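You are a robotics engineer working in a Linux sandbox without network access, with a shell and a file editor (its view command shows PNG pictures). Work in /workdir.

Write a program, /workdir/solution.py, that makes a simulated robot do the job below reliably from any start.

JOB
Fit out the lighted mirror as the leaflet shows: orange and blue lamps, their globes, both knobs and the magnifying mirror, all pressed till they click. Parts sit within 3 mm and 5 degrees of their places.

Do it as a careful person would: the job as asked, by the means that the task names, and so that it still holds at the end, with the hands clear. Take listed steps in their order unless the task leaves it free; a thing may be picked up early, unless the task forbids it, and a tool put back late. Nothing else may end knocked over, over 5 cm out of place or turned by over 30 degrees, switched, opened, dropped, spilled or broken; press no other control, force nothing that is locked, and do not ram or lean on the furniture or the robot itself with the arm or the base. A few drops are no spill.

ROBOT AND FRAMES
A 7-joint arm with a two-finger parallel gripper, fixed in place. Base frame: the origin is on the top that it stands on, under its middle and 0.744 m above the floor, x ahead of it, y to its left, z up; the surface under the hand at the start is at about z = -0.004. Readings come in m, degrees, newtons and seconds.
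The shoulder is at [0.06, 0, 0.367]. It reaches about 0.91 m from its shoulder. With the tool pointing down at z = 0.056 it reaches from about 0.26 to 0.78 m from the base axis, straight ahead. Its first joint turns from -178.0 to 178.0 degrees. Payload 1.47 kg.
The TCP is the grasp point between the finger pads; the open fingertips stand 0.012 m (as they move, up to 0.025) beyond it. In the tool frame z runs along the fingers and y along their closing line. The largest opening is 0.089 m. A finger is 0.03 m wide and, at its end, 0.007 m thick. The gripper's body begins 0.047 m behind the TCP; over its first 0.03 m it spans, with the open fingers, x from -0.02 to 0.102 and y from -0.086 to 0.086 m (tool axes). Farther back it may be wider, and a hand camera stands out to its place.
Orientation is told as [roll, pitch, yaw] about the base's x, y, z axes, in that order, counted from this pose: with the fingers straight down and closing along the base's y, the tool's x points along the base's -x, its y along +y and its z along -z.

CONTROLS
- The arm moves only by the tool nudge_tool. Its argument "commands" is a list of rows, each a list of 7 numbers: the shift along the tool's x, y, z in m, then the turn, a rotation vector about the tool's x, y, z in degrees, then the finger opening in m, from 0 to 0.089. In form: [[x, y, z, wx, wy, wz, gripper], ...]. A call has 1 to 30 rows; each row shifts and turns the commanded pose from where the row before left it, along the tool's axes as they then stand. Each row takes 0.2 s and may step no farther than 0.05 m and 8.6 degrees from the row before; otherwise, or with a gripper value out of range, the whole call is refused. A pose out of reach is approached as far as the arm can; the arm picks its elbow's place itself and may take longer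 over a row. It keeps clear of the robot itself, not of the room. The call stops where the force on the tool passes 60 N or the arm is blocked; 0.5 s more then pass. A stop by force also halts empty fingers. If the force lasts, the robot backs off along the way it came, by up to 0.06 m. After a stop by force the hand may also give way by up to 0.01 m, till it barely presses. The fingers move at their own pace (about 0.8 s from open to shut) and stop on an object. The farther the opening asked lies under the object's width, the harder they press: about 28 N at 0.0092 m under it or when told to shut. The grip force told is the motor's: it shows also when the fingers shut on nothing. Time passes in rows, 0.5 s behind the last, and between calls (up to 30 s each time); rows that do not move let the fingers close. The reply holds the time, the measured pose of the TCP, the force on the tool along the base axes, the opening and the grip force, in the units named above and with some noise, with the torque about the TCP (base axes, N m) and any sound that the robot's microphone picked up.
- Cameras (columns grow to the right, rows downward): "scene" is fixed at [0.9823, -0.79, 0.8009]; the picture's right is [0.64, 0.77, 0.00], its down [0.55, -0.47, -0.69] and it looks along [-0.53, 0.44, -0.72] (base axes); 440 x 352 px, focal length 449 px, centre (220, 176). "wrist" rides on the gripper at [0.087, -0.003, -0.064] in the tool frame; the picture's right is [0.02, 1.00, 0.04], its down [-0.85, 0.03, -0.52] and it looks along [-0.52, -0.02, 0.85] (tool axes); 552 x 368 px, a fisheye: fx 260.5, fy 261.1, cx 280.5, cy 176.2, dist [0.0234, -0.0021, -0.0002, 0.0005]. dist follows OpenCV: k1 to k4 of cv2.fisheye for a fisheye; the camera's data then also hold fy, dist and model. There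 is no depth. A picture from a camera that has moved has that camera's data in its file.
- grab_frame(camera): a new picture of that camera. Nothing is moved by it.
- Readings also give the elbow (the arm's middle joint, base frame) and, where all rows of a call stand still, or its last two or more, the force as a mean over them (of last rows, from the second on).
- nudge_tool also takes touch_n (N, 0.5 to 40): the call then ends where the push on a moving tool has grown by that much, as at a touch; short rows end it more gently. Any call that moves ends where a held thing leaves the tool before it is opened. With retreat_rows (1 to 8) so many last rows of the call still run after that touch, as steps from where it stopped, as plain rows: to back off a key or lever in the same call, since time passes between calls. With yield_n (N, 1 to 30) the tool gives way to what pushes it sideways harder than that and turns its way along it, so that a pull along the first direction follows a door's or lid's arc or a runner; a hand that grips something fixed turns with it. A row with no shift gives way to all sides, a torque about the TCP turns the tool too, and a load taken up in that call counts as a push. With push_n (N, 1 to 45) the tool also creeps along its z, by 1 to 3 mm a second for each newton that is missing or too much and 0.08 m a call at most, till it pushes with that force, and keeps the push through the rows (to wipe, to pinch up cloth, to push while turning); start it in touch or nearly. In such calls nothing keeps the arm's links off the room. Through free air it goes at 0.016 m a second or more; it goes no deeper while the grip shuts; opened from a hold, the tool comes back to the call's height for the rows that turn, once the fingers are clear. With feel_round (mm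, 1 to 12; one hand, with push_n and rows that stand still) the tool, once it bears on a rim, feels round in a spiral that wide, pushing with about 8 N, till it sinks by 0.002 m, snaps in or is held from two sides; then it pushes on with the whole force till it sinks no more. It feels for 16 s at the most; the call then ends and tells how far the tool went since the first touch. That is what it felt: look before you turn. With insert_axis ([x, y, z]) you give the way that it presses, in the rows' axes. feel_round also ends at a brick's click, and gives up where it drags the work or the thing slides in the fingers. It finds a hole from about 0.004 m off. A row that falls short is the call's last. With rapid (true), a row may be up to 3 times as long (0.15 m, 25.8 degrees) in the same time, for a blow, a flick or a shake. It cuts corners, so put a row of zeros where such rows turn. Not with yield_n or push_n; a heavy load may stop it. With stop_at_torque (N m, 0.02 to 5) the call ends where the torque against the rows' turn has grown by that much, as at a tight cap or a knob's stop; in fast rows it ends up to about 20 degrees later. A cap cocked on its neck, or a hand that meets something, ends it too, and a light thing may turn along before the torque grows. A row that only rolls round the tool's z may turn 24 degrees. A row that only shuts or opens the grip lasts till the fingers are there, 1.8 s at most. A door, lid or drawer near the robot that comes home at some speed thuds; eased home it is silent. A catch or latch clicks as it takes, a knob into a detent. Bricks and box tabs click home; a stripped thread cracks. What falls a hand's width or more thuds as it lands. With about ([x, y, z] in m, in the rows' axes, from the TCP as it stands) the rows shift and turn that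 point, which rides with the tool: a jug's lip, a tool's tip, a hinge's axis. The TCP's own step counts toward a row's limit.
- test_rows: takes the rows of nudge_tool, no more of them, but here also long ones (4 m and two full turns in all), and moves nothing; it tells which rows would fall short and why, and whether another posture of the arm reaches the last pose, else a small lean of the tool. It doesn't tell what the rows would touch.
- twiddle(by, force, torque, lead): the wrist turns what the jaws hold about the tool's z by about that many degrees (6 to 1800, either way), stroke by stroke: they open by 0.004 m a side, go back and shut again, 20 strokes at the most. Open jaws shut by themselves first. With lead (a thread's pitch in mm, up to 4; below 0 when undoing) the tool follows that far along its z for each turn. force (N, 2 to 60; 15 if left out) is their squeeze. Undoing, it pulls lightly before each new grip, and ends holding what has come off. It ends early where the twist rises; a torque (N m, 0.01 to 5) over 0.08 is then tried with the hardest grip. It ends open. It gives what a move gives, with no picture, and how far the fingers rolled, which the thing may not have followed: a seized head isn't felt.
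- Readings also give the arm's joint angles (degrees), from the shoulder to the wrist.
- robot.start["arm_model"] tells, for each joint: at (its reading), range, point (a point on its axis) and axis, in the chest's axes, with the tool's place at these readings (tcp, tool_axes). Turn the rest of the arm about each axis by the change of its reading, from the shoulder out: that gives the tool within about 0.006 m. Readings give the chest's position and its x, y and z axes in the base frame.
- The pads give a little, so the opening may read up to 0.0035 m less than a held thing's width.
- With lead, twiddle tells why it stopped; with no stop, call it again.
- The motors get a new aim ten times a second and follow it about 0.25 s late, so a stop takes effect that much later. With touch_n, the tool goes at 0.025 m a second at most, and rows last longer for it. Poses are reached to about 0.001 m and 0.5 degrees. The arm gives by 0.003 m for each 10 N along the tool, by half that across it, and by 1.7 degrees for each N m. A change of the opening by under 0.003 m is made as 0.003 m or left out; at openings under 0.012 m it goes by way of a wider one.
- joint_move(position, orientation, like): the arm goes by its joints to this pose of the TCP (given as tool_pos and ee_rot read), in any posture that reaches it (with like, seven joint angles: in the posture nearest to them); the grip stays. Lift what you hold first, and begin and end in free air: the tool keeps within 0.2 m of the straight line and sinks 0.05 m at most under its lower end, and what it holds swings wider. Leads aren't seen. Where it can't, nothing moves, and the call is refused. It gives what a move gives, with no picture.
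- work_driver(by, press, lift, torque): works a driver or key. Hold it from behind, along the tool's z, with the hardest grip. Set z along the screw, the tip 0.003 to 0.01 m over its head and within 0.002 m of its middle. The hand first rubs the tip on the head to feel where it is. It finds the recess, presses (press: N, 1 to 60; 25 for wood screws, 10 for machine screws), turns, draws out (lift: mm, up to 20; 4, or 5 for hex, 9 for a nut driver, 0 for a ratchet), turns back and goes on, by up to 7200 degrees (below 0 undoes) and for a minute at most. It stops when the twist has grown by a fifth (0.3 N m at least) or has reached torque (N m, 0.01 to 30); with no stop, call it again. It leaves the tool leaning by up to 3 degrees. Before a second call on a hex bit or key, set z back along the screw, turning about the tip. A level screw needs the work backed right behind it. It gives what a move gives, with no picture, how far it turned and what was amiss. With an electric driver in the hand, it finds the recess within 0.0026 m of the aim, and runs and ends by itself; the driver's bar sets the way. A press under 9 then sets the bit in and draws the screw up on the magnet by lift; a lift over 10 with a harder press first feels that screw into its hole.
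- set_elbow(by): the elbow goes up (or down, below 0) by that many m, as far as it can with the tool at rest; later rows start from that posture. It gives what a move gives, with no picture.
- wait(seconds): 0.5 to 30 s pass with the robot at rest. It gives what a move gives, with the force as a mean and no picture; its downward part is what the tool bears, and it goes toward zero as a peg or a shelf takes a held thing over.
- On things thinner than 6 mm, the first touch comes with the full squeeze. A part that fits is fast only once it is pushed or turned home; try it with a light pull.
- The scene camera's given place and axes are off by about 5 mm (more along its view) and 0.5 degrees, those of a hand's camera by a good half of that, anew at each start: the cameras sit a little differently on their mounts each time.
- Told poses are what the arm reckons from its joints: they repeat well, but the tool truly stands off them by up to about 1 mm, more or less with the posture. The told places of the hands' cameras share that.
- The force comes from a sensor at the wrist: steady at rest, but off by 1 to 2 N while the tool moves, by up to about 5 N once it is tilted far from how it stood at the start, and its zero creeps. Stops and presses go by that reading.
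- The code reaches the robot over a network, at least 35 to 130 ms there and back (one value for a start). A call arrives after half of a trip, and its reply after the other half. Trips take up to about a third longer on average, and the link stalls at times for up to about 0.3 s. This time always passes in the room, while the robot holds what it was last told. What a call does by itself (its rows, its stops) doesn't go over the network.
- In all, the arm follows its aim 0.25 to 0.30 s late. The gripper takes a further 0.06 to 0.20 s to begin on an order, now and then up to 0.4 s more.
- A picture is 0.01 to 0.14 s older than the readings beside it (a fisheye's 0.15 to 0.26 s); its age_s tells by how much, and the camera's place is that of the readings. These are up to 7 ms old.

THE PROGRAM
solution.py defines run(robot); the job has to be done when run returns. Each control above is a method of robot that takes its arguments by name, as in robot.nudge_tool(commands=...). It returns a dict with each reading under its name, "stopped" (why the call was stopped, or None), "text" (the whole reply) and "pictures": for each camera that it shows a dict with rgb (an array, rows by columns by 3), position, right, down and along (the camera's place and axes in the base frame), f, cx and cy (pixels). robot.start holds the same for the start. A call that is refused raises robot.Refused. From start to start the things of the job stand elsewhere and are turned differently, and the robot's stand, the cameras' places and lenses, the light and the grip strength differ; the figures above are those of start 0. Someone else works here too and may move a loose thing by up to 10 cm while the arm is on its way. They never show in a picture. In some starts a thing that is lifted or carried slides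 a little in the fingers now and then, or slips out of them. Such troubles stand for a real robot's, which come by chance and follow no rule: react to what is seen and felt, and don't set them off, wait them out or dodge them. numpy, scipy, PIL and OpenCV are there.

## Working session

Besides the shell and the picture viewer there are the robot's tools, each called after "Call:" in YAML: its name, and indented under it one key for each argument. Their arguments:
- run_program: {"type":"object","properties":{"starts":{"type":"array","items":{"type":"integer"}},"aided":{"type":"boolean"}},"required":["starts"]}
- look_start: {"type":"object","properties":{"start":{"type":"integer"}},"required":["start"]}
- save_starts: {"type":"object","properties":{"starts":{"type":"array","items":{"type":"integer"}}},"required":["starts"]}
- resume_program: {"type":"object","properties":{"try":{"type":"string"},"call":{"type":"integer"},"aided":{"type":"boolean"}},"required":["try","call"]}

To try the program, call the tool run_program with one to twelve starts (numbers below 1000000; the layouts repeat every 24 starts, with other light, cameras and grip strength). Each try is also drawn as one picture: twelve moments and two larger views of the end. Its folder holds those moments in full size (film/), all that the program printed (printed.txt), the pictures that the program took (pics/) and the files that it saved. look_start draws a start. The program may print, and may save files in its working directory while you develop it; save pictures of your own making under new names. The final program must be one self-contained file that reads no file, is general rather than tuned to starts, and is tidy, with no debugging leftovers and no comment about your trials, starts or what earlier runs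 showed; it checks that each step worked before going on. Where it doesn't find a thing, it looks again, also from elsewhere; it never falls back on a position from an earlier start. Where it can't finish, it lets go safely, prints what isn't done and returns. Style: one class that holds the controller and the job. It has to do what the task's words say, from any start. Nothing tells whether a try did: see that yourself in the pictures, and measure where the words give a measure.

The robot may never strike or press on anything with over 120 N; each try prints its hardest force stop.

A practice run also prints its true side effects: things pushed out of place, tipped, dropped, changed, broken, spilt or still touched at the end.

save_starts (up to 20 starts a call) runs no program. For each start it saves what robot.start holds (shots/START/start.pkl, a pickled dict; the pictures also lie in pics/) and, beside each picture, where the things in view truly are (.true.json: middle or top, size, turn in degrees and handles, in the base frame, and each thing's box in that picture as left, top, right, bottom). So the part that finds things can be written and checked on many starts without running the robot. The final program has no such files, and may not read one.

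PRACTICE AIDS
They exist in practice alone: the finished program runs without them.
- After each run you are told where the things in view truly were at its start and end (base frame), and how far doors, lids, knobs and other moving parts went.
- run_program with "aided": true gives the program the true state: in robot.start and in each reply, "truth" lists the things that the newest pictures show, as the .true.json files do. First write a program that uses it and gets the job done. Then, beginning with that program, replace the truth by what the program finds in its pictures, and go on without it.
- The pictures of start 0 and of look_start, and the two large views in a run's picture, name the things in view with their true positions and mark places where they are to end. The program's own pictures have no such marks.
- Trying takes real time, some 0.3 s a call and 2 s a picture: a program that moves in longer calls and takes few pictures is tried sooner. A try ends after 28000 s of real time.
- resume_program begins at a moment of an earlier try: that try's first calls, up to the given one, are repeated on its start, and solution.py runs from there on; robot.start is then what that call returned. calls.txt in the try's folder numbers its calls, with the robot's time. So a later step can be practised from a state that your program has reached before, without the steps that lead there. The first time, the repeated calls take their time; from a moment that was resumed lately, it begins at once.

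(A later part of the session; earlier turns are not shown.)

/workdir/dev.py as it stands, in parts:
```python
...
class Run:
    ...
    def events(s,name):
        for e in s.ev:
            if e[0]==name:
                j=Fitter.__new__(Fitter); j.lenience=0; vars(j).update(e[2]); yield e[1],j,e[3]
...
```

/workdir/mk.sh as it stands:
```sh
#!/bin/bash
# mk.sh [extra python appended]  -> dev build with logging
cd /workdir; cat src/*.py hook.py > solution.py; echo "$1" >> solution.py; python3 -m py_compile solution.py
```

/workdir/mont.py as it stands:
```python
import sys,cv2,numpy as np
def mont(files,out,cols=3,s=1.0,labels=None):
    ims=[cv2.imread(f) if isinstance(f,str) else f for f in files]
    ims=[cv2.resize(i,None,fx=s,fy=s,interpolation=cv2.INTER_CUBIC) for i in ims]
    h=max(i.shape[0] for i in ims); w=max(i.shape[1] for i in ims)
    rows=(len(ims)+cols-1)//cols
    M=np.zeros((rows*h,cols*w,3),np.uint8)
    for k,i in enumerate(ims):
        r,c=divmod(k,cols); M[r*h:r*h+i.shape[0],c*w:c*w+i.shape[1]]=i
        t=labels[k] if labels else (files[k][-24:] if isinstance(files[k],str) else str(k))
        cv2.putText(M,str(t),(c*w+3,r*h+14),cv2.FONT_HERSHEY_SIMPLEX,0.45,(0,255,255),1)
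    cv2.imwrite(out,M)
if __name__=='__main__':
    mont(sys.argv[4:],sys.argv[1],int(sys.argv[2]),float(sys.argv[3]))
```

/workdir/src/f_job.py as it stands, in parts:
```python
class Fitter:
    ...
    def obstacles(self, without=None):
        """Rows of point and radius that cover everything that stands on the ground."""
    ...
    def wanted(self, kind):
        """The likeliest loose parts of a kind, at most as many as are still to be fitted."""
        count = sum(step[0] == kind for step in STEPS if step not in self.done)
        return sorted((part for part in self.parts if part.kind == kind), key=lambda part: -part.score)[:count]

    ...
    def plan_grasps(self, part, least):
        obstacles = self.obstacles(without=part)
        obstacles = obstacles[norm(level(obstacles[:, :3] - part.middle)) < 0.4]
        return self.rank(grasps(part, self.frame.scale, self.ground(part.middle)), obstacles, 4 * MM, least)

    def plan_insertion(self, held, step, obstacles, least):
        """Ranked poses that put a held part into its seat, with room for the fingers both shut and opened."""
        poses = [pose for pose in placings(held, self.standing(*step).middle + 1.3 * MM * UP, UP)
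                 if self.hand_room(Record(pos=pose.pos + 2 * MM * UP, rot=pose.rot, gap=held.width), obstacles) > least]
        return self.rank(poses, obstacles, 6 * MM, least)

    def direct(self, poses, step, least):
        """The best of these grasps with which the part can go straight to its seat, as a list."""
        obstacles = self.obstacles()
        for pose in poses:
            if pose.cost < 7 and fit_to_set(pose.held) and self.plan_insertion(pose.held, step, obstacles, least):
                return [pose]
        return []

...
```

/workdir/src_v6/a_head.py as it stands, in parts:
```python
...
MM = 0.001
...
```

```bash
cd /workdir && cat > t82.py <<'E'
from dev import *
r=Run('049_start114')
for n,j,a in r.events('pick'):
    if n not in (1163,1233): continue
    steps=[('globe',(-106,91.5),2),('globe',(106,24.2),2)]
    for part in j.wanted('globe'):
        poses=j.plan_grasps(part,MM)
        for s in steps:
            d=j.direct(poses,s,MM)
            if d: print(n,(part.middle*1e3).round(),part.axis.round(1),s[1],np.degrees(np.arccos(-d[0].held.axis[2])).round(),round(d[0].cost,1),[len(j.plan_insertion(d[0].held,t,j.obstacles(),MM)) for t in steps])
            else: print(n,part.middle,s,None)
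E
python3 t82.py
```

```text
1163 [ 342. -549.   17.] [1. 0. 0.] (-106, 91.5) 48.0 2.5 [1, 1]
1163 [ 342. -549.   17.] [1. 0. 0.] (106, 24.2) 65.0 0.8 [0, 2]
1163 [ 261. -609.   11.] [0. 0. 1.] (-106, 91.5) 15.0 0.4 [24, 24]
1163 [ 261. -609.   11.] [0. 0. 1.] (106, 24.2) 15.0 0.4 [24, 24]
1233 [ 0.42 -0.5   0.02] ('globe', (-106, 91.5), 2) None
1233 [ 417. -499.   16.] [ 1.  0. -0.] (106, 24.2) 65.0 1.7 [0, 2]
1233 [ 261. -608.   11.] [0. 0. 1.] (-106, 91.5) 15.0 0.5 [24, 24]
1233 [ 261. -608.   11.] [0. 0. 1.] (106, 24.2) 15.0 0.5 [24, 24]
```

```bash
cd /workdir && ./mk.sh
```

```text
(no output)
```

Call:
run_program:
  starts: [138,74,75,76,77,78,88,94]
  aided: false

```text
start 138: the program ran to its end; ended at 2014 s after 1301 calls; force stops 0; side effects: none; picture: runs/050_start138/film.png
truly, at the start (base frame, m): mirror frame middle [0.474, -0.294, 0.016], turned 98.0 degrees; warm lamp middle [0.616, -0.065, 0.005], turned -124.0 degrees; lamp globe middle [0.539, -0.617, 0.019], turned 94.0 degrees; cool lamp middle [0.536, -0.038, 0.005], turned -92.0 degrees; lamp globe middle [0.602, -0.538, 0.019], turned 168.0 degrees; warm lamp middle [0.411, 0.092, -0.003], turned -168.0 degrees; lamp globe middle [0.262, -0.609, 0.011], turned 110.0 degrees; cool lamp middle [0.334, -0.096, 0.005], turned 94.0 degrees; lamp globe middle [0.311, -0.294, 0.019], turned 73.0 degrees; cool lamp middle [0.564, 0.097, -0.003], turned -83.0 degrees; lamp globe middle [0.43, -0.591, 0.019], turned -32.0 degrees; warm lamp middle [0.486, 0.054, -0.003], turned -70.0 degrees; lamp globe middle [0.493, -0.49, 0.019], turned -52.0 degrees; cool lamp middle [0.621, 0.056, -0.003], turned -80.0 degrees; lamp globe middle [0.345, -0.635, 0.011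], turned 179.0 degrees; warm lamp middle [0.366, 0.056, -0.003], turned 35.0 degrees
truly, at the end (base frame, m): mirror frame middle [0.475, -0.295, 0.016], turned 98.0 degrees; warm lamp middle [0.4, -0.412, 0.04], turned 56.0 degrees; lamp globe middle [0.533, -0.393, 0.046], turned 102.0 degrees; cool lamp middle [0.379, -0.273, 0.04], turned -100.0 degrees; lamp globe middle [0.466, -0.403, 0.046], turned 152.0 degrees; warm lamp middle [0.502, -0.184, 0.04], turned 2.0 degrees; lamp globe middle [0.4, -0.412, 0.046], turned 136.0 degrees; cool lamp middle [0.39, -0.343, 0.04], turned 6.0 degrees; lamp globe middle [0.39, -0.343, 0.046], turned 83.0 degrees; cool lamp middle [0.435, -0.194, 0.04], turned 63.0 degrees; lamp globe middle [0.379, -0.273, 0.046], turned -12.0 degrees; warm lamp middle [0.369, -0.204, 0.04], turned 34.0 degrees; lamp globe middle [0.369, -0.204, 0.046], turned -37.0 degrees; cool lamp middle [0.466, -0.403, 0.04], turned 87.0 degrees; lamp globe middle [0.435, -0.194, 0.046], turned -120.0 degrees; warm lamp middle [0.533, -0.393, 0.04], turned -152.0 degrees
All parts are fitted.
calls 1299 secs 3145

start 74: the program ran to its end; ended at 1998 s after 1250 calls; force stops 0; side effects: none; picture: runs/050_start74/film.png
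truly, at the start (base frame, m): mirror frame middle [0.466, -0.336, 0.019], turned 91.0 degrees; warm lamp middle [0.377, 0.075, -0.001], turned -109.0 degrees; lamp globe middle [0.539, -0.677, 0.021], turned -106.0 degrees; cool lamp middle [0.433, -0.073, 0.007], turned -152.0 degrees; lamp globe middle [0.539, -0.513, 0.021], turned 144.0 degrees; warm lamp middle [0.61, 0.02, -0.001], turned -3.0 degrees; lamp globe middle [0.302, -0.554, 0.021], turned 158.0 degrees; cool lamp middle [0.442, -0.015, 0.007], turned 167.0 degrees; lamp globe middle [0.479, -0.549, 0.021], turned -114.0 degrees; cool lamp middle [0.366, -0.034, 0.007], turned 153.0 degrees; lamp globe middle [0.371, -0.645, 0.021], turned -80.0 degrees; warm lamp middle [0.553, -0.066, 0.007], turned 142.0 degrees; lamp globe middle [0.288, -0.477, 0.021], turned -98.0 degrees; cool lamp middle [0.435, -0.164, 0.007], turned 133.0 degrees; lamp globe middle [0.282, -0.389, 0.021], turned -48.0 degrees; warm lamp middle [0.489, -0.08, 0.007], turned -138.0 degrees
truly, at the end (base frame, m): mirror frame middle [0.466, -0.337, 0.019], turned 91.0 degrees; warm lamp middle [0.509, -0.228, 0.043], turned 23.0 degrees; lamp globe middle [0.511, -0.445, 0.049], turned -98.0 degrees; cool lamp middle [0.372, -0.302, 0.043], turned -12.0 degrees; lamp globe middle [0.442, -0.446, 0.049], turned 137.0 degrees; warm lamp middle [0.511, -0.445, 0.043], turned 34.0 degrees; lamp globe middle [0.374, -0.446, 0.049], turned 169.0 degrees; lamp globe middle [0.373, -0.375, 0.049], turned -113.0 degrees; cool lamp middle [0.442, -0.446, 0.043], turned -107.0 degrees; lamp globe middle [0.372, -0.302, 0.049], turned -61.0 degrees; cool lamp middle [0.373, -0.375, 0.043], turned 11.0 degrees; lamp globe middle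 [0.44, -0.229, 0.049], turned -18.0 degrees; warm lamp middle [0.374, -0.446, 0.043], turned 33.0 degrees; lamp globe middle [0.509, -0.228, 0.049], turned 134.0 degrees; dimmer knob middle [0.559, -0.42, 0.034], turned -95.0 degrees; tone knob middle [0.559, -0.356, 0.034], turned 37.0 degrees
All parts are fitted.
calls 1250 secs 3214

start 75: the program ran to its end; ended at 1903 s after 1291 calls; force stops 0; side effects: none; picture: runs/050_start75/film.png
truly, at the start (base frame, m): mirror frame middle [0.471, -0.354, 0.018], turned 95.0 degrees; warm lamp middle [0.292, -0.15, 0.007], turned -176.0 degrees; lamp globe middle [0.394, -0.658, 0.021], turned 104.0 degrees; cool lamp middle [0.54, 0.096, -0.001], turned -28.0 degrees; lamp globe middle [0.578, -0.657, 0.021], turned 36.0 degrees; warm lamp middle [0.447, -0.173, 0.007], turned 174.0 degrees; lamp globe middle [0.413, -0.598, 0.021], turned 81.0 degrees; cool lamp middle [0.56, 0.008, 0.002], turned 55.0 degrees; lamp globe middle [0.582, -0.523, 0.021], turned 137.0 degrees; cool lamp middle [0.46, 0.043, -0.001], turned 129.0 degrees; lamp globe middle [0.37, -0.565, 0.021], turned -62.0 degrees; warm lamp middle [0.467, -0.053, 0.007], turned 81.0 degrees; lamp globe middle [0.304, -0.381, 0.021], turned 59.0 degrees; cool lamp middle [0.531, -0.123, 0.007], turned 97.0 degrees; lamp globe middle [0.346, -0.641, 0.021], turned -92.0 degrees; warm lamp middle [0.389, 0.03, -0.001], turned -179.0 degrees
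truly, at the end (base frame, m): mirror frame middle [0.472, -0.354, 0.018], turned 95.0 degrees; warm lamp middle [0.37, -0.255, 0.043], turned -12.0 degrees; lamp globe middle [0.525, -0.458, 0.049], turned 98.0 degrees; cool lamp middle [0.438, -0.249, 0.043], turned 86.0 degrees; lamp globe middle [0.457, -0.464, 0.049], turned 89.0 degrees; warm lamp middle [0.388, -0.47, 0.043], turned -130.0 degrees; lamp globe middle [0.388, -0.47, 0.049], turned 77.0 degrees; cool lamp middle [0.376, -0.326, 0.043], turned 8.0 degrees; lamp globe middle [0.382, -0.399, 0.049], turned 131.0 degrees; cool lamp middle [0.457, -0.464, 0.043], turned 49.0 degrees; lamp globe middle [0.376, -0.326, 0.049], turned -50.0 degrees; warm lamp middle [0.525, -0.458, 0.043], turned 63.0 degrees; lamp globe middle [0.37, -0.255, 0.049], turned 81.0 degrees; cool lamp middle [0.382, -0.399, 0.043], turned 76.0 degrees; lamp globe middle [0.438, -0.249, 0.049], turned -53.0 degrees; warm lamp middle [0.506, -0.243, 0.043], turned -84.0 degrees
Trouble with the blue lamp: the part doesn't go into its seat.
All parts are fitted.
calls 1291 secs 2986

start 76: the program ran to its end; ended at 1950 s after 1304 calls; force stops 0; side effects: none; picture: runs/050_start76/film.png
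truly, at the start (base frame, m): mirror frame middle [0.481, -0.314, 0.023], turned 85.0 degrees; warm lamp middle [0.386, 0.077, 0.004], turned -37.0 degrees; lamp globe middle [0.572, -0.587, 0.025], turned -64.0 degrees; cool lamp middle [0.34, -0.023, 0.011], turned 58.0 degrees; lamp globe middle [0.547, -0.525, 0.025], turned -67.0 degrees; warm lamp middle [0.424, 0.013, 0.011], turned -144.0 degrees; lamp globe middle [0.307, -0.441, 0.025], turned -40.0 degrees; cool lamp middle [0.473, 0.063, 0.004], turned 36.0 degrees; lamp globe middle [0.51, -0.617, 0.025], turned 74.0 degrees; cool lamp middle [0.505, 0.005, 0.011], turned 163.0 degrees; lamp globe middle [0.395, -0.591, 0.025], turned -5.0 degrees; warm lamp middle [0.417, -0.041, 0.011], turned 155.0 degrees; lamp globe middle [0.422, -0.491, 0.025], turned 56.0 degrees; cool lamp middle [0.568, -0.035, 0.011], turned 80.0 degrees; lamp globe middle [0.241, -0.566, 0.018], turned 86.0 degrees; warm lamp middle [0.385, 0.013, 0.011], turned 62.0 degrees
truly, at the end (base frame, m): mirror frame middle [0.481, -0.315, 0.023], turned 85.0 degrees; lamp globe middle [0.515, -0.425, 0.053], turned -58.0 degrees; cool lamp middle [0.447, -0.42, 0.047], turned 60.0 degrees; lamp globe middle [0.447, -0.42, 0.053], turned -67.0 degrees; warm lamp middle [0.398, -0.2, 0.047], turned 27.0 degrees; lamp globe middle [0.379, -0.414, 0.053], turned -35.0 degrees; cool lamp middle [0.466, -0.206, 0.047], turned 87.0 degrees; lamp globe middle [0.385, -0.343, 0.053], turned 55.0 degrees; cool lamp middle [0.392, -0.271, 0.047], turned 12.0 degrees; lamp globe middle [0.392, -0.271, 0.053], turned 21.0 degrees; warm lamp middle [0.379, -0.414, 0.047], turned 48.0 degrees; lamp globe middle [0.398, -0.2, 0.053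], turned 78.0 degrees; cool lamp middle [0.385, -0.343, 0.047], turned -10.0 degrees; lamp globe middle [0.466, -0.206, 0.053], turned 115.0 degrees; warm lamp middle [0.515, -0.425, 0.047], turned -118.0 degrees; lamp globe middle [0.534, -0.212, 0.053], turned 118.0 degrees
All parts are fitted.
calls 1304 secs 3129

start 77: the program ran to its end; ended at 1918 s after 1325 calls; force stops 0; side effects: none; picture: runs/050_start77/film.png
truly, at the start (base frame, m): mirror frame middle [0.493, -0.375, 0.021], turned 87.0 degrees; warm lamp middle [0.412, -0.053, 0.01], turned -50.0 degrees; lamp globe middle [0.573, -0.66, 0.024], turned -169.0 degrees; cool lamp middle [0.414, -0.163, 0.01], turned -80.0 degrees; lamp globe middle [0.353, -0.654, 0.024], turned 18.0 degrees; warm lamp middle [0.586, -0.197, 0.01], turned 21.0 degrees; lamp globe middle [0.479, -0.712, 0.024], turned 80.0 degrees; cool lamp middle [0.547, -0.016, 0.002], turned -1.0 degrees; lamp globe middle [0.49, -0.659, 0.024], turned 24.0 degrees; cool lamp middle [0.365, -0.164, 0.01], turned -73.0 degrees; lamp globe middle [0.353, -0.547, 0.024], turned -54.0 degrees; warm lamp middle [0.589, -0.069, 0.01], turned 55.0 degrees; lamp globe middle [0.192, -0.707, 0.016], turned 15.0 degrees; cool lamp middle [0.46, -0.067, 0.01], turned 123.0 degrees; lamp globe middle [0.227, -0.618, 0.016], turned -178.0 degrees; warm lamp middle [0.607, 0.015, 0.002], turned 48.0 degrees
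truly, at the end (base frame, m): mirror frame middle [0.493, -0.375, 0.021], turned 87.0 degrees; warm lamp middle [0.532, -0.487, 0.047], turned 34.0 degrees; lamp globe middle [0.532, -0.487, 0.052], turned -97.0 degrees; cool lamp middle [0.396, -0.407, 0.047], turned 33.0 degrees; lamp globe middle [0.462, -0.483, 0.052], turned -7.0 degrees; warm lamp middle [0.392, -0.48, 0.047], turned 9.0 degrees; lamp globe middle [0.392, -0.48, 0.052], turned 158.0 degrees; cool lamp middle [0.474, -0.264, 0.047], turned 86.0 degrees; lamp globe middle [0.396, -0.407, 0.052], turned -31.0 degrees; cool lamp middle [0.401, -0.333, 0.047], turned 95.0 degrees; lamp globe middle [0.401, -0.333, 0.052], turned -52.0 degrees; warm lamp middle [0.405, -0.26, 0.047], turned -161.0 degrees; lamp globe middle [0.405, -0.26, 0.052], turned 54.0 degrees; cool lamp middle [0.462, -0.483, 0.047], turned 40.0 degrees; lamp globe middle [0.474, -0.264, 0.052], turned -153.0 degrees; warm lamp middle [0.544, -0.268, 0.047], turned -132.0 degrees
All parts are fitted.
calls 1325 secs 2903

start 78: the program ran to its end; ended at 1971 s after 1310 calls; force stops 0; side effects: none; picture: runs/050_start78/film.png
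truly, at the start (base frame, m): mirror frame middle [0.49, -0.304, 0.018], turned 106.0 degrees; warm lamp middle [0.614, 0.088, -0.001], turned -44.0 degrees; lamp globe middle [0.627, -0.586, 0.021], turned -122.0 degrees; cool lamp middle [0.377, -0.052, 0.007], turned 139.0 degrees; lamp globe middle [0.558, -0.488, 0.021], turned 48.0 degrees; warm lamp middle [0.571, -0.004, 0.007], turned 130.0 degrees; lamp globe middle [0.564, -0.564, 0.021], turned -4.0 degrees; cool lamp middle [0.617, -0.012, 0.007], turned -142.0 degrees; lamp globe middle [0.402, -0.64, 0.021], turned -169.0 degrees; cool lamp middle [0.422, -0.107, 0.007], turned 178.0 degrees; lamp globe middle [0.466, -0.59, 0.021], turned 130.0 degrees; warm lamp middle [0.427, 0.099, -0.001], turned 69.0 degrees; lamp globe middle [0.47, -0.525, 0.021], turned -64.0 degrees; cool lamp middle [0.398, 0.031, -0.001], turned -120.0 degrees; lamp globe middle [0.28, -0.59, 0.013], turned 46.0 degrees; warm lamp middle [0.362, -0.132, 0.007], turned 166.0 degrees
truly, at the end (base frame, m): mirror frame middle [0.49, -0.305, 0.018], turned 106.0 degrees; warm lamp middle [0.504, -0.188, 0.043], turned -132.0 degrees; lamp globe middle [0.562, -0.397, 0.049], turned -127.0 degrees; cool lamp middle [0.39, -0.295, 0.043], turned -11.0 degrees; lamp globe middle [0.496, -0.416, 0.049], turned 52.0 degrees; warm lamp middle [0.37, -0.225, 0.043], turned 36.0 degrees; lamp globe middle [0.429, -0.435, 0.049], turned -22.0 degrees; cool lamp middle [0.496, -0.416, 0.043], turned 86.0 degrees; lamp globe middle [0.41, -0.365, 0.049], turned -158.0 degrees; cool lamp middle [0.41, -0.365, 0.043], turned 33.0 degrees; lamp globe middle [0.39, -0.295, 0.049], turned 143.0 degrees; warm lamp middle [0.562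, -0.397, 0.043], turned 59.0 degrees; lamp globe middle [0.37, -0.225, 0.049], turned -68.0 degrees; cool lamp middle [0.437, -0.207, 0.043], turned 137.0 degrees; lamp globe middle [0.437, -0.207, 0.049], turned 75.0 degrees; warm lamp middle [0.429, -0.435, 0.043], turned 34.0 degrees
Trouble with the blue lamp: the fingers didn't get down to the part.
All parts are fitted.
calls 1310 secs 3102

start 88: the program ran to its end; ended at 2141 s after 1394 calls; force stops 0; side effects: none; picture: runs/050_start88/film.png
truly, at the start (base frame, m): mirror frame middle [0.465, -0.391, 0.025], turned 100.0 degrees; warm lamp middle [0.484, -0.055, 0.013], turned 158.0 degrees; lamp globe middle [0.408, -0.674, 0.027], turned -98.0 degrees; cool lamp middle [0.548, -0.006, 0.005], turned 63.0 degrees; lamp globe middle [0.609, -0.556, 0.027], turned 15.0 degrees; warm lamp middle [0.347, -0.06, 0.013], turned 60.0 degrees; lamp globe middle [0.48, -0.657, 0.027], turned 70.0 degrees; cool lamp middle [0.361, -0.123, 0.013], turned 41.0 degrees; lamp globe middle [0.461, -0.594, 0.027], turned -44.0 degrees; cool lamp middle [0.382, -0.054, 0.013], turned 33.0 degrees; lamp globe middle [0.41, -0.596, 0.027], turned 101.0 degrees; warm lamp middle [0.339, -0.013, 0.005], turned -14.0 degrees; lamp globe middle [0.317, -0.592, 0.027], turned -139.0 degrees; cool lamp middle [0.39, -0.171, 0.013], turned 157.0 degrees; lamp globe middle [0.276, -0.704, 0.019], turned 87.0 degrees; warm lamp middle [0.623, -0.036, 0.008], turned 138.0 degrees
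truly, at the end (base frame, m): mirror frame middle [0.465, -0.392, 0.025], turned 100.0 degrees; warm lamp middle [0.393, -0.515, 0.049], turned 33.0 degrees; lamp globe middle [0.528, -0.49, 0.055], turned -93.0 degrees; cool lamp middle [0.422, -0.291, 0.049], turned 64.0 degrees; lamp globe middle [0.46, -0.502, 0.055], turned 60.0 degrees; warm lamp middle [0.354, -0.303, 0.049], turned 57.0 degrees; lamp globe middle [0.393, -0.515, 0.055], turned 49.0 degrees; cool lamp middle [0.367, -0.373, 0.049], turned -10.0 degrees; lamp globe middle [0.38, -0.444, 0.055], turned -49.0 degrees; cool lamp middle [0.46, -0.502, 0.049], turned 86.0 degrees; lamp globe middle [0.367, -0.373, 0.055], turned 90.0 degrees; warm lamp middle [0.489, -0.279, 0.049], turned 4.0 degrees; lamp globe middle [0.354, -0.303, 0.055], turned -139.0 degrees; cool lamp middle [0.38, -0.444, 0.049], turned 32.0 degrees; lamp globe middle [0.422, -0.291, 0.055], turned 157.0 degrees; warm lamp middle [0.528, -0.49, 0.049], turned -3.0 degrees
Trouble with the orange lamp: the part doesn't go into its seat.
All parts are fitted.
calls 1394 secs 3325

start 94: the program ran to its end; ended at 2321 s after 1533 calls; force stops 0; side effects: none; picture: runs/050_start94/film.png
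truly, at the start (base frame, m): mirror frame middle [0.362, -0.31, 0.019], turned 92.0 degrees; warm lamp middle [0.517, -0.149, 0.003], turned 33.0 degrees; lamp globe middle [0.495, -0.584, 0.022], turned -165.0 degrees; cool lamp middle [0.449, 0.088, 0.0], turned 81.0 degrees; lamp globe middle [0.498, -0.51, 0.022], turned -122.0 degrees; warm lamp middle [0.285, -0.044, 0.008], turned 110.0 degrees; lamp globe middle [0.407, -0.746, 0.011], turned -122.0 degrees; cool lamp middle [0.197, -0.073, 0.008], turned 175.0 degrees; lamp globe middle [0.166, -0.631, 0.014], turned -176.0 degrees; cool lamp middle [0.43, -0.046, 0.008], turned 168.0 degrees; lamp globe middle [0.208, -0.377, 0.022], turned -12.0 degrees; warm lamp middle [0.312, 0.009, 0.0], turned 66.0 degrees; lamp globe middle [0.228, -0.584, 0.022], turned -34.0 degrees; cool lamp middle [0.334, -0.135, 0.008], turned -1.0 degrees; lamp globe middle [0.248, -0.703, 0.011], turned -11.0 degrees; warm lamp middle [0.195, 0.042, 0.0], turned 134.0 degrees
truly, at the end (base frame, m): mirror frame middle [0.362, -0.31, 0.019], turned 92.0 degrees; warm lamp middle [0.275, -0.418, 0.043], turned -12.0 degrees; lamp globe middle [0.409, -0.413, 0.049], turned 159.0 degrees; cool lamp middle [0.335, -0.206, 0.043], turned 88.0 degrees; lamp globe middle [0.342, -0.416, 0.049], turned -119.0 degrees; warm lamp middle [0.268, -0.208, 0.043], turned -12.0 degrees; lamp globe middle [0.275, -0.418, 0.049], turned -174.0 degrees; cool lamp middle [0.342, -0.416, 0.043], turned -88.0 degrees; lamp globe middle [0.273, -0.349, 0.049], turned -176.0 degrees; cool lamp middle [0.27, -0.278, 0.043], turned 11.0 degrees; lamp globe middle [0.27, -0.278, 0.049], turned 31.0 degrees; warm lamp middle [0.409, -0.413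, 0.043], turned 4.0 degrees; lamp globe middle [0.268, -0.208, 0.049], turned -46.0 degrees; cool lamp middle [0.273, -0.349, 0.043], turned -64.0 degrees; lamp globe middle [0.335, -0.206, 0.049], turned 26.0 degrees; warm lamp middle [0.401, -0.204, 0.043], turned 15.0 degrees
Trouble with the orange lamp: the part doesn't go into its seat.
All parts are fitted.
calls 1533 secs 3397
```

```bash
cd /workdir && cat t68.py && python3 t68.py 050; for s in 75 88 94; do echo == $s; n=$(grep "! set_in" runs/050_start$s/log.txt | head -1 | awk '{print $1}'); awk -v n=$n '$1<=n' runs/050_start$s/log.txt | grep "< locate\|> take\|< hover_over\|! set_in\|> lay_down" | tail -4 | sed -E 's/ +/ /g' | cut -c1-150; done; grep -c "leant\|REFUSED" runs/050_*/log.txt
```

```text
"""t68.py RUN : the last view from above of the frame and the end's wrist view of each try"""
import cv2,glob,sys,json,numpy as np
T=[]
for d in sorted(glob.glob(f'runs/{sys.argv[1]}_*')):
    fs=sorted(glob.glob(d+'/pics/*_wrist.json'),key=lambda f:int(f.split('/')[-1].split('_')[0]))
    hi=[f for f in fs if json.load(open(f))['position'][2]>.275]
    a=cv2.resize(cv2.imread(hi[-1][:-4]+'png')[0:300,116:436],(320,300)); b=cv2.resize(cv2.imread(d+'/film.png')[600:1000,660:1260],(450,300),interpolation=cv2.INTER_AREA)
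    cv2.putText(a,d.split('start')[1],(4,20),0,.7,(0,255,0),2); T.append(np.hstack([a,b]))
T+=[0*T[0]]*(len(T)%2)
cv2.imwrite('v/a.png',np.vstack([np.hstack(T[i:i+2]) for i in range(0,len(T),2)]))
== 75
 457 1131 < locate [blue lamp@[559.1 8. -0.2] ax[-21 98 0] s0.84 l0.00, [shot451, shot454, shot457]]
 461 1141 > take [556. 23. 22.] arr blue lamp@[-4.6 -0. 26.7] ax[ 91 0 -42] s0.00 l0.00
 475 1170 < hover_over pose[ 398.5 -326.5 60.7] yaw0 pitch65 roll0 gap22 cost3.4 room2.8
 549 1336 ! set_in the part doesn't go into its seat
== 88
 317 760 < locate [orange lamp@[624.5 -33.8 5.4] ax[69 73 0] s0.71 l0.00, [shot311, shot314, shot317]]
 323 777 > take [635. -22.9 27.7] arr orange lamp@[-4.5 -0. 26.7] ax[ 91 0 -42] s0.00 l0.00
 334 801 < hover_over pose[ 533.2 -467.2 66.1] yaw75 pitch65 roll0 gap22 cost3.2 room2.7
 406 967 ! set_in the part doesn't go into its seat
== 94
 241 573 < locate [orange lamp@[ 518.9 -148. 0.6] ax[ 97 -24 0] s0.79 l0.00, [shot235, shot238, shot241]]
 247 587 > take [ 533.3 -151.7 23. ] arr orange lamp@[-4. -0. 26.6] ax[ 91 0 -42] s0.00 l0.00
 259 612 < hover_over pose[ 297.9 -417.6 58.6] yaw0 pitch65 roll0 gap22 cost3.6 room2.0
 331 772 ! set_in the part doesn't go into its seat
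runs/050_start138/log.txt:2
runs/050_start74/log.txt:0
runs/050_start75/log.txt:0
runs/050_start76/log.txt:0
runs/050_start77/log.txt:0
runs/050_start78/log.txt:0
runs/050_start88/log.txt:0
runs/050_start94/log.txt:0
```

View /workdir/v/a.png

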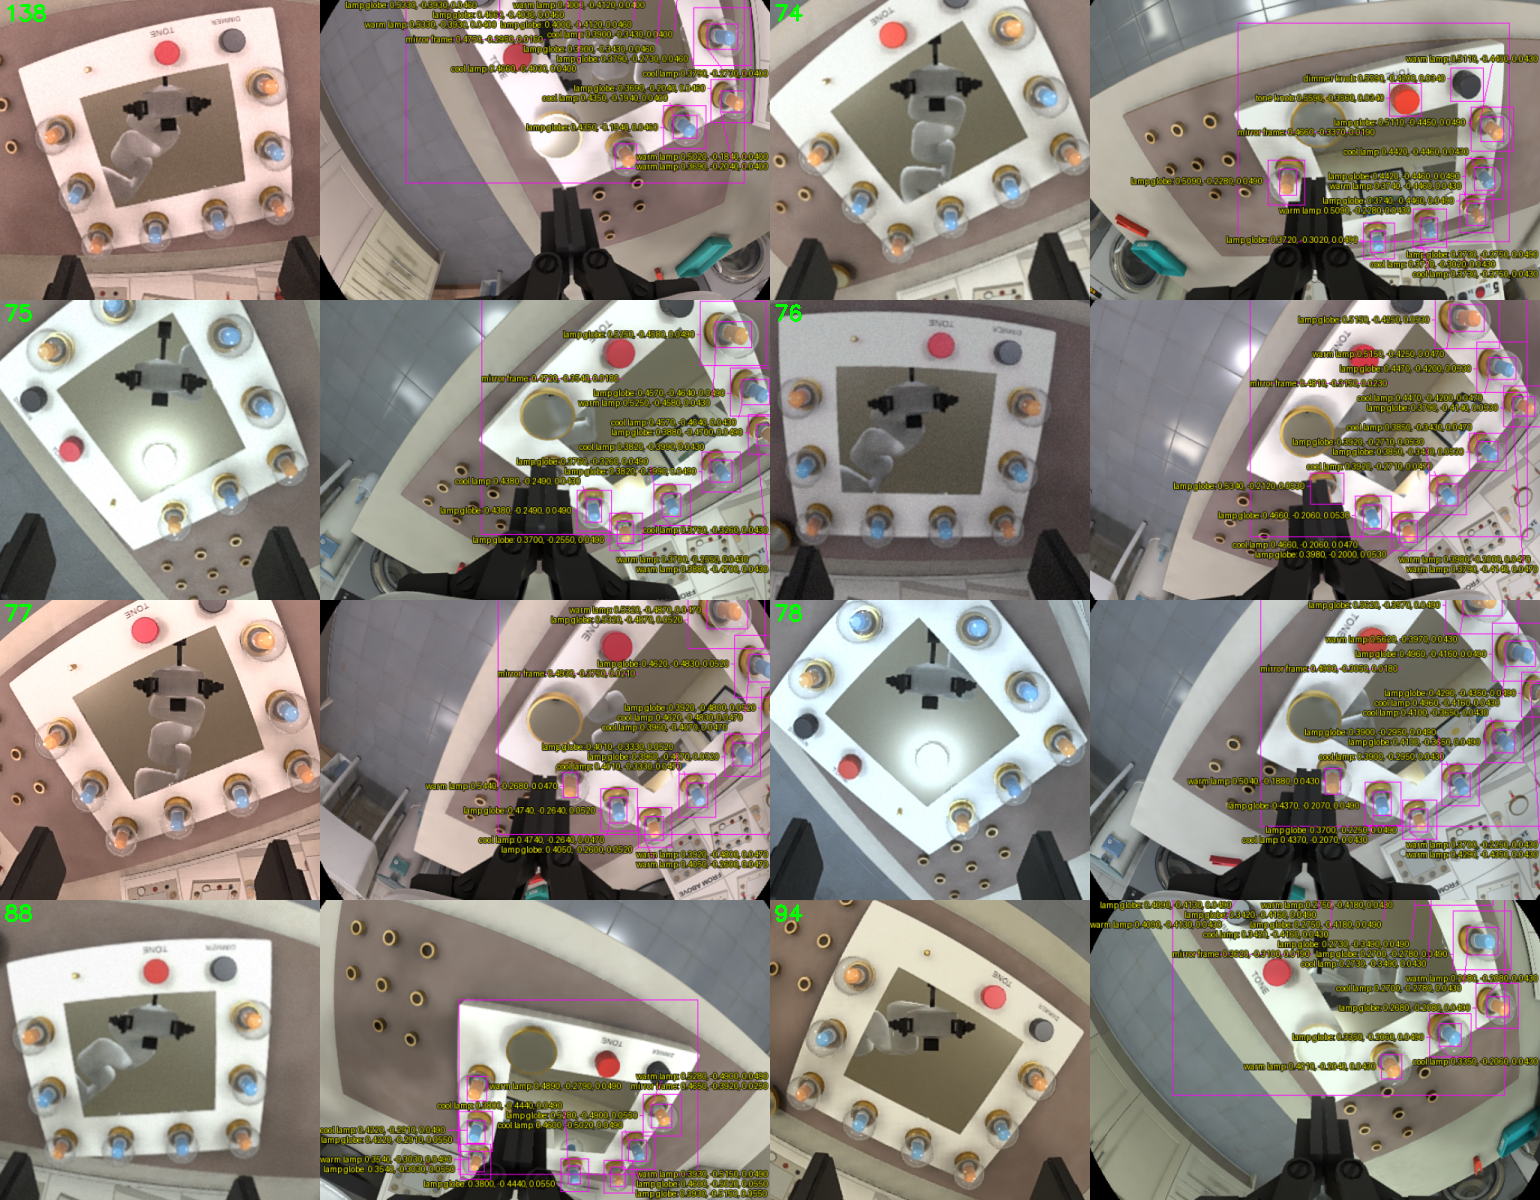

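```bash
cd /workdir && grep -B3 -A4 "leant\|REFUSED" runs/050_start138/log.txt | sed -E 's/ +/ /g' | cut -c1-260; grep -c "> lay_down" runs/050_*/log.txt
```

```text
1031 2484 > hover_over [globe, [-106, 91.5], 2]
1031 2484 > approach [pose[ 396.2 -409.2 66.6] yaw-225 pitch30 roll0 gap44 cost0.1 room10.0..24]
1032 2488 . joint [ 601.3 -212.1 561. ] F [-0.3 1.1 -0.3] g37.6 [-60 -5 21 125 -57 -34 34] 
1032 2489 REFUSED joint_move it found no way there; nothing moved [-70.3 -3.8 19.7 135.2 12.3 18.9 -15.9]
1032 2489 REFUSED joint_move it found no way there; nothing moved [-67.1 -4.7 22. 130.4 -23.1 -7.8 9.9]
1033 2491 . joint [ 572.8 -317.9 527.4] F [-1. 1.4 0.3] g37.6 [-63 -5 22 128 -38 -21 20] 
1034 2493 . joint [ 517.1 -392.8 466.3] F [-0.8 1.8 0.7] g37.6 [-67 -4 20 129 -34 -7 20] 
1035 2495 . joint [ 395.6 -408.7 315.9] F [-0.7 0.6 0.5] g37.6 [-67 -3 16 135 12 18 -15] 
1036 2498 . joint [ 396.3 -408.7 116.9] F [-0.6 0.9 0.3] g37.6 [-63 27 12 138 6 -15 -14] 
runs/050_start138/log.txt:2
runs/050_start74/log.txt:1
runs/050_start75/log.txt:1
runs/050_start76/log.txt:0
runs/050_start77/log.txt:0
runs/050_start78/log.txt:1
runs/050_start88/log.txt:2
runs/050_start94/log.txt:5
```

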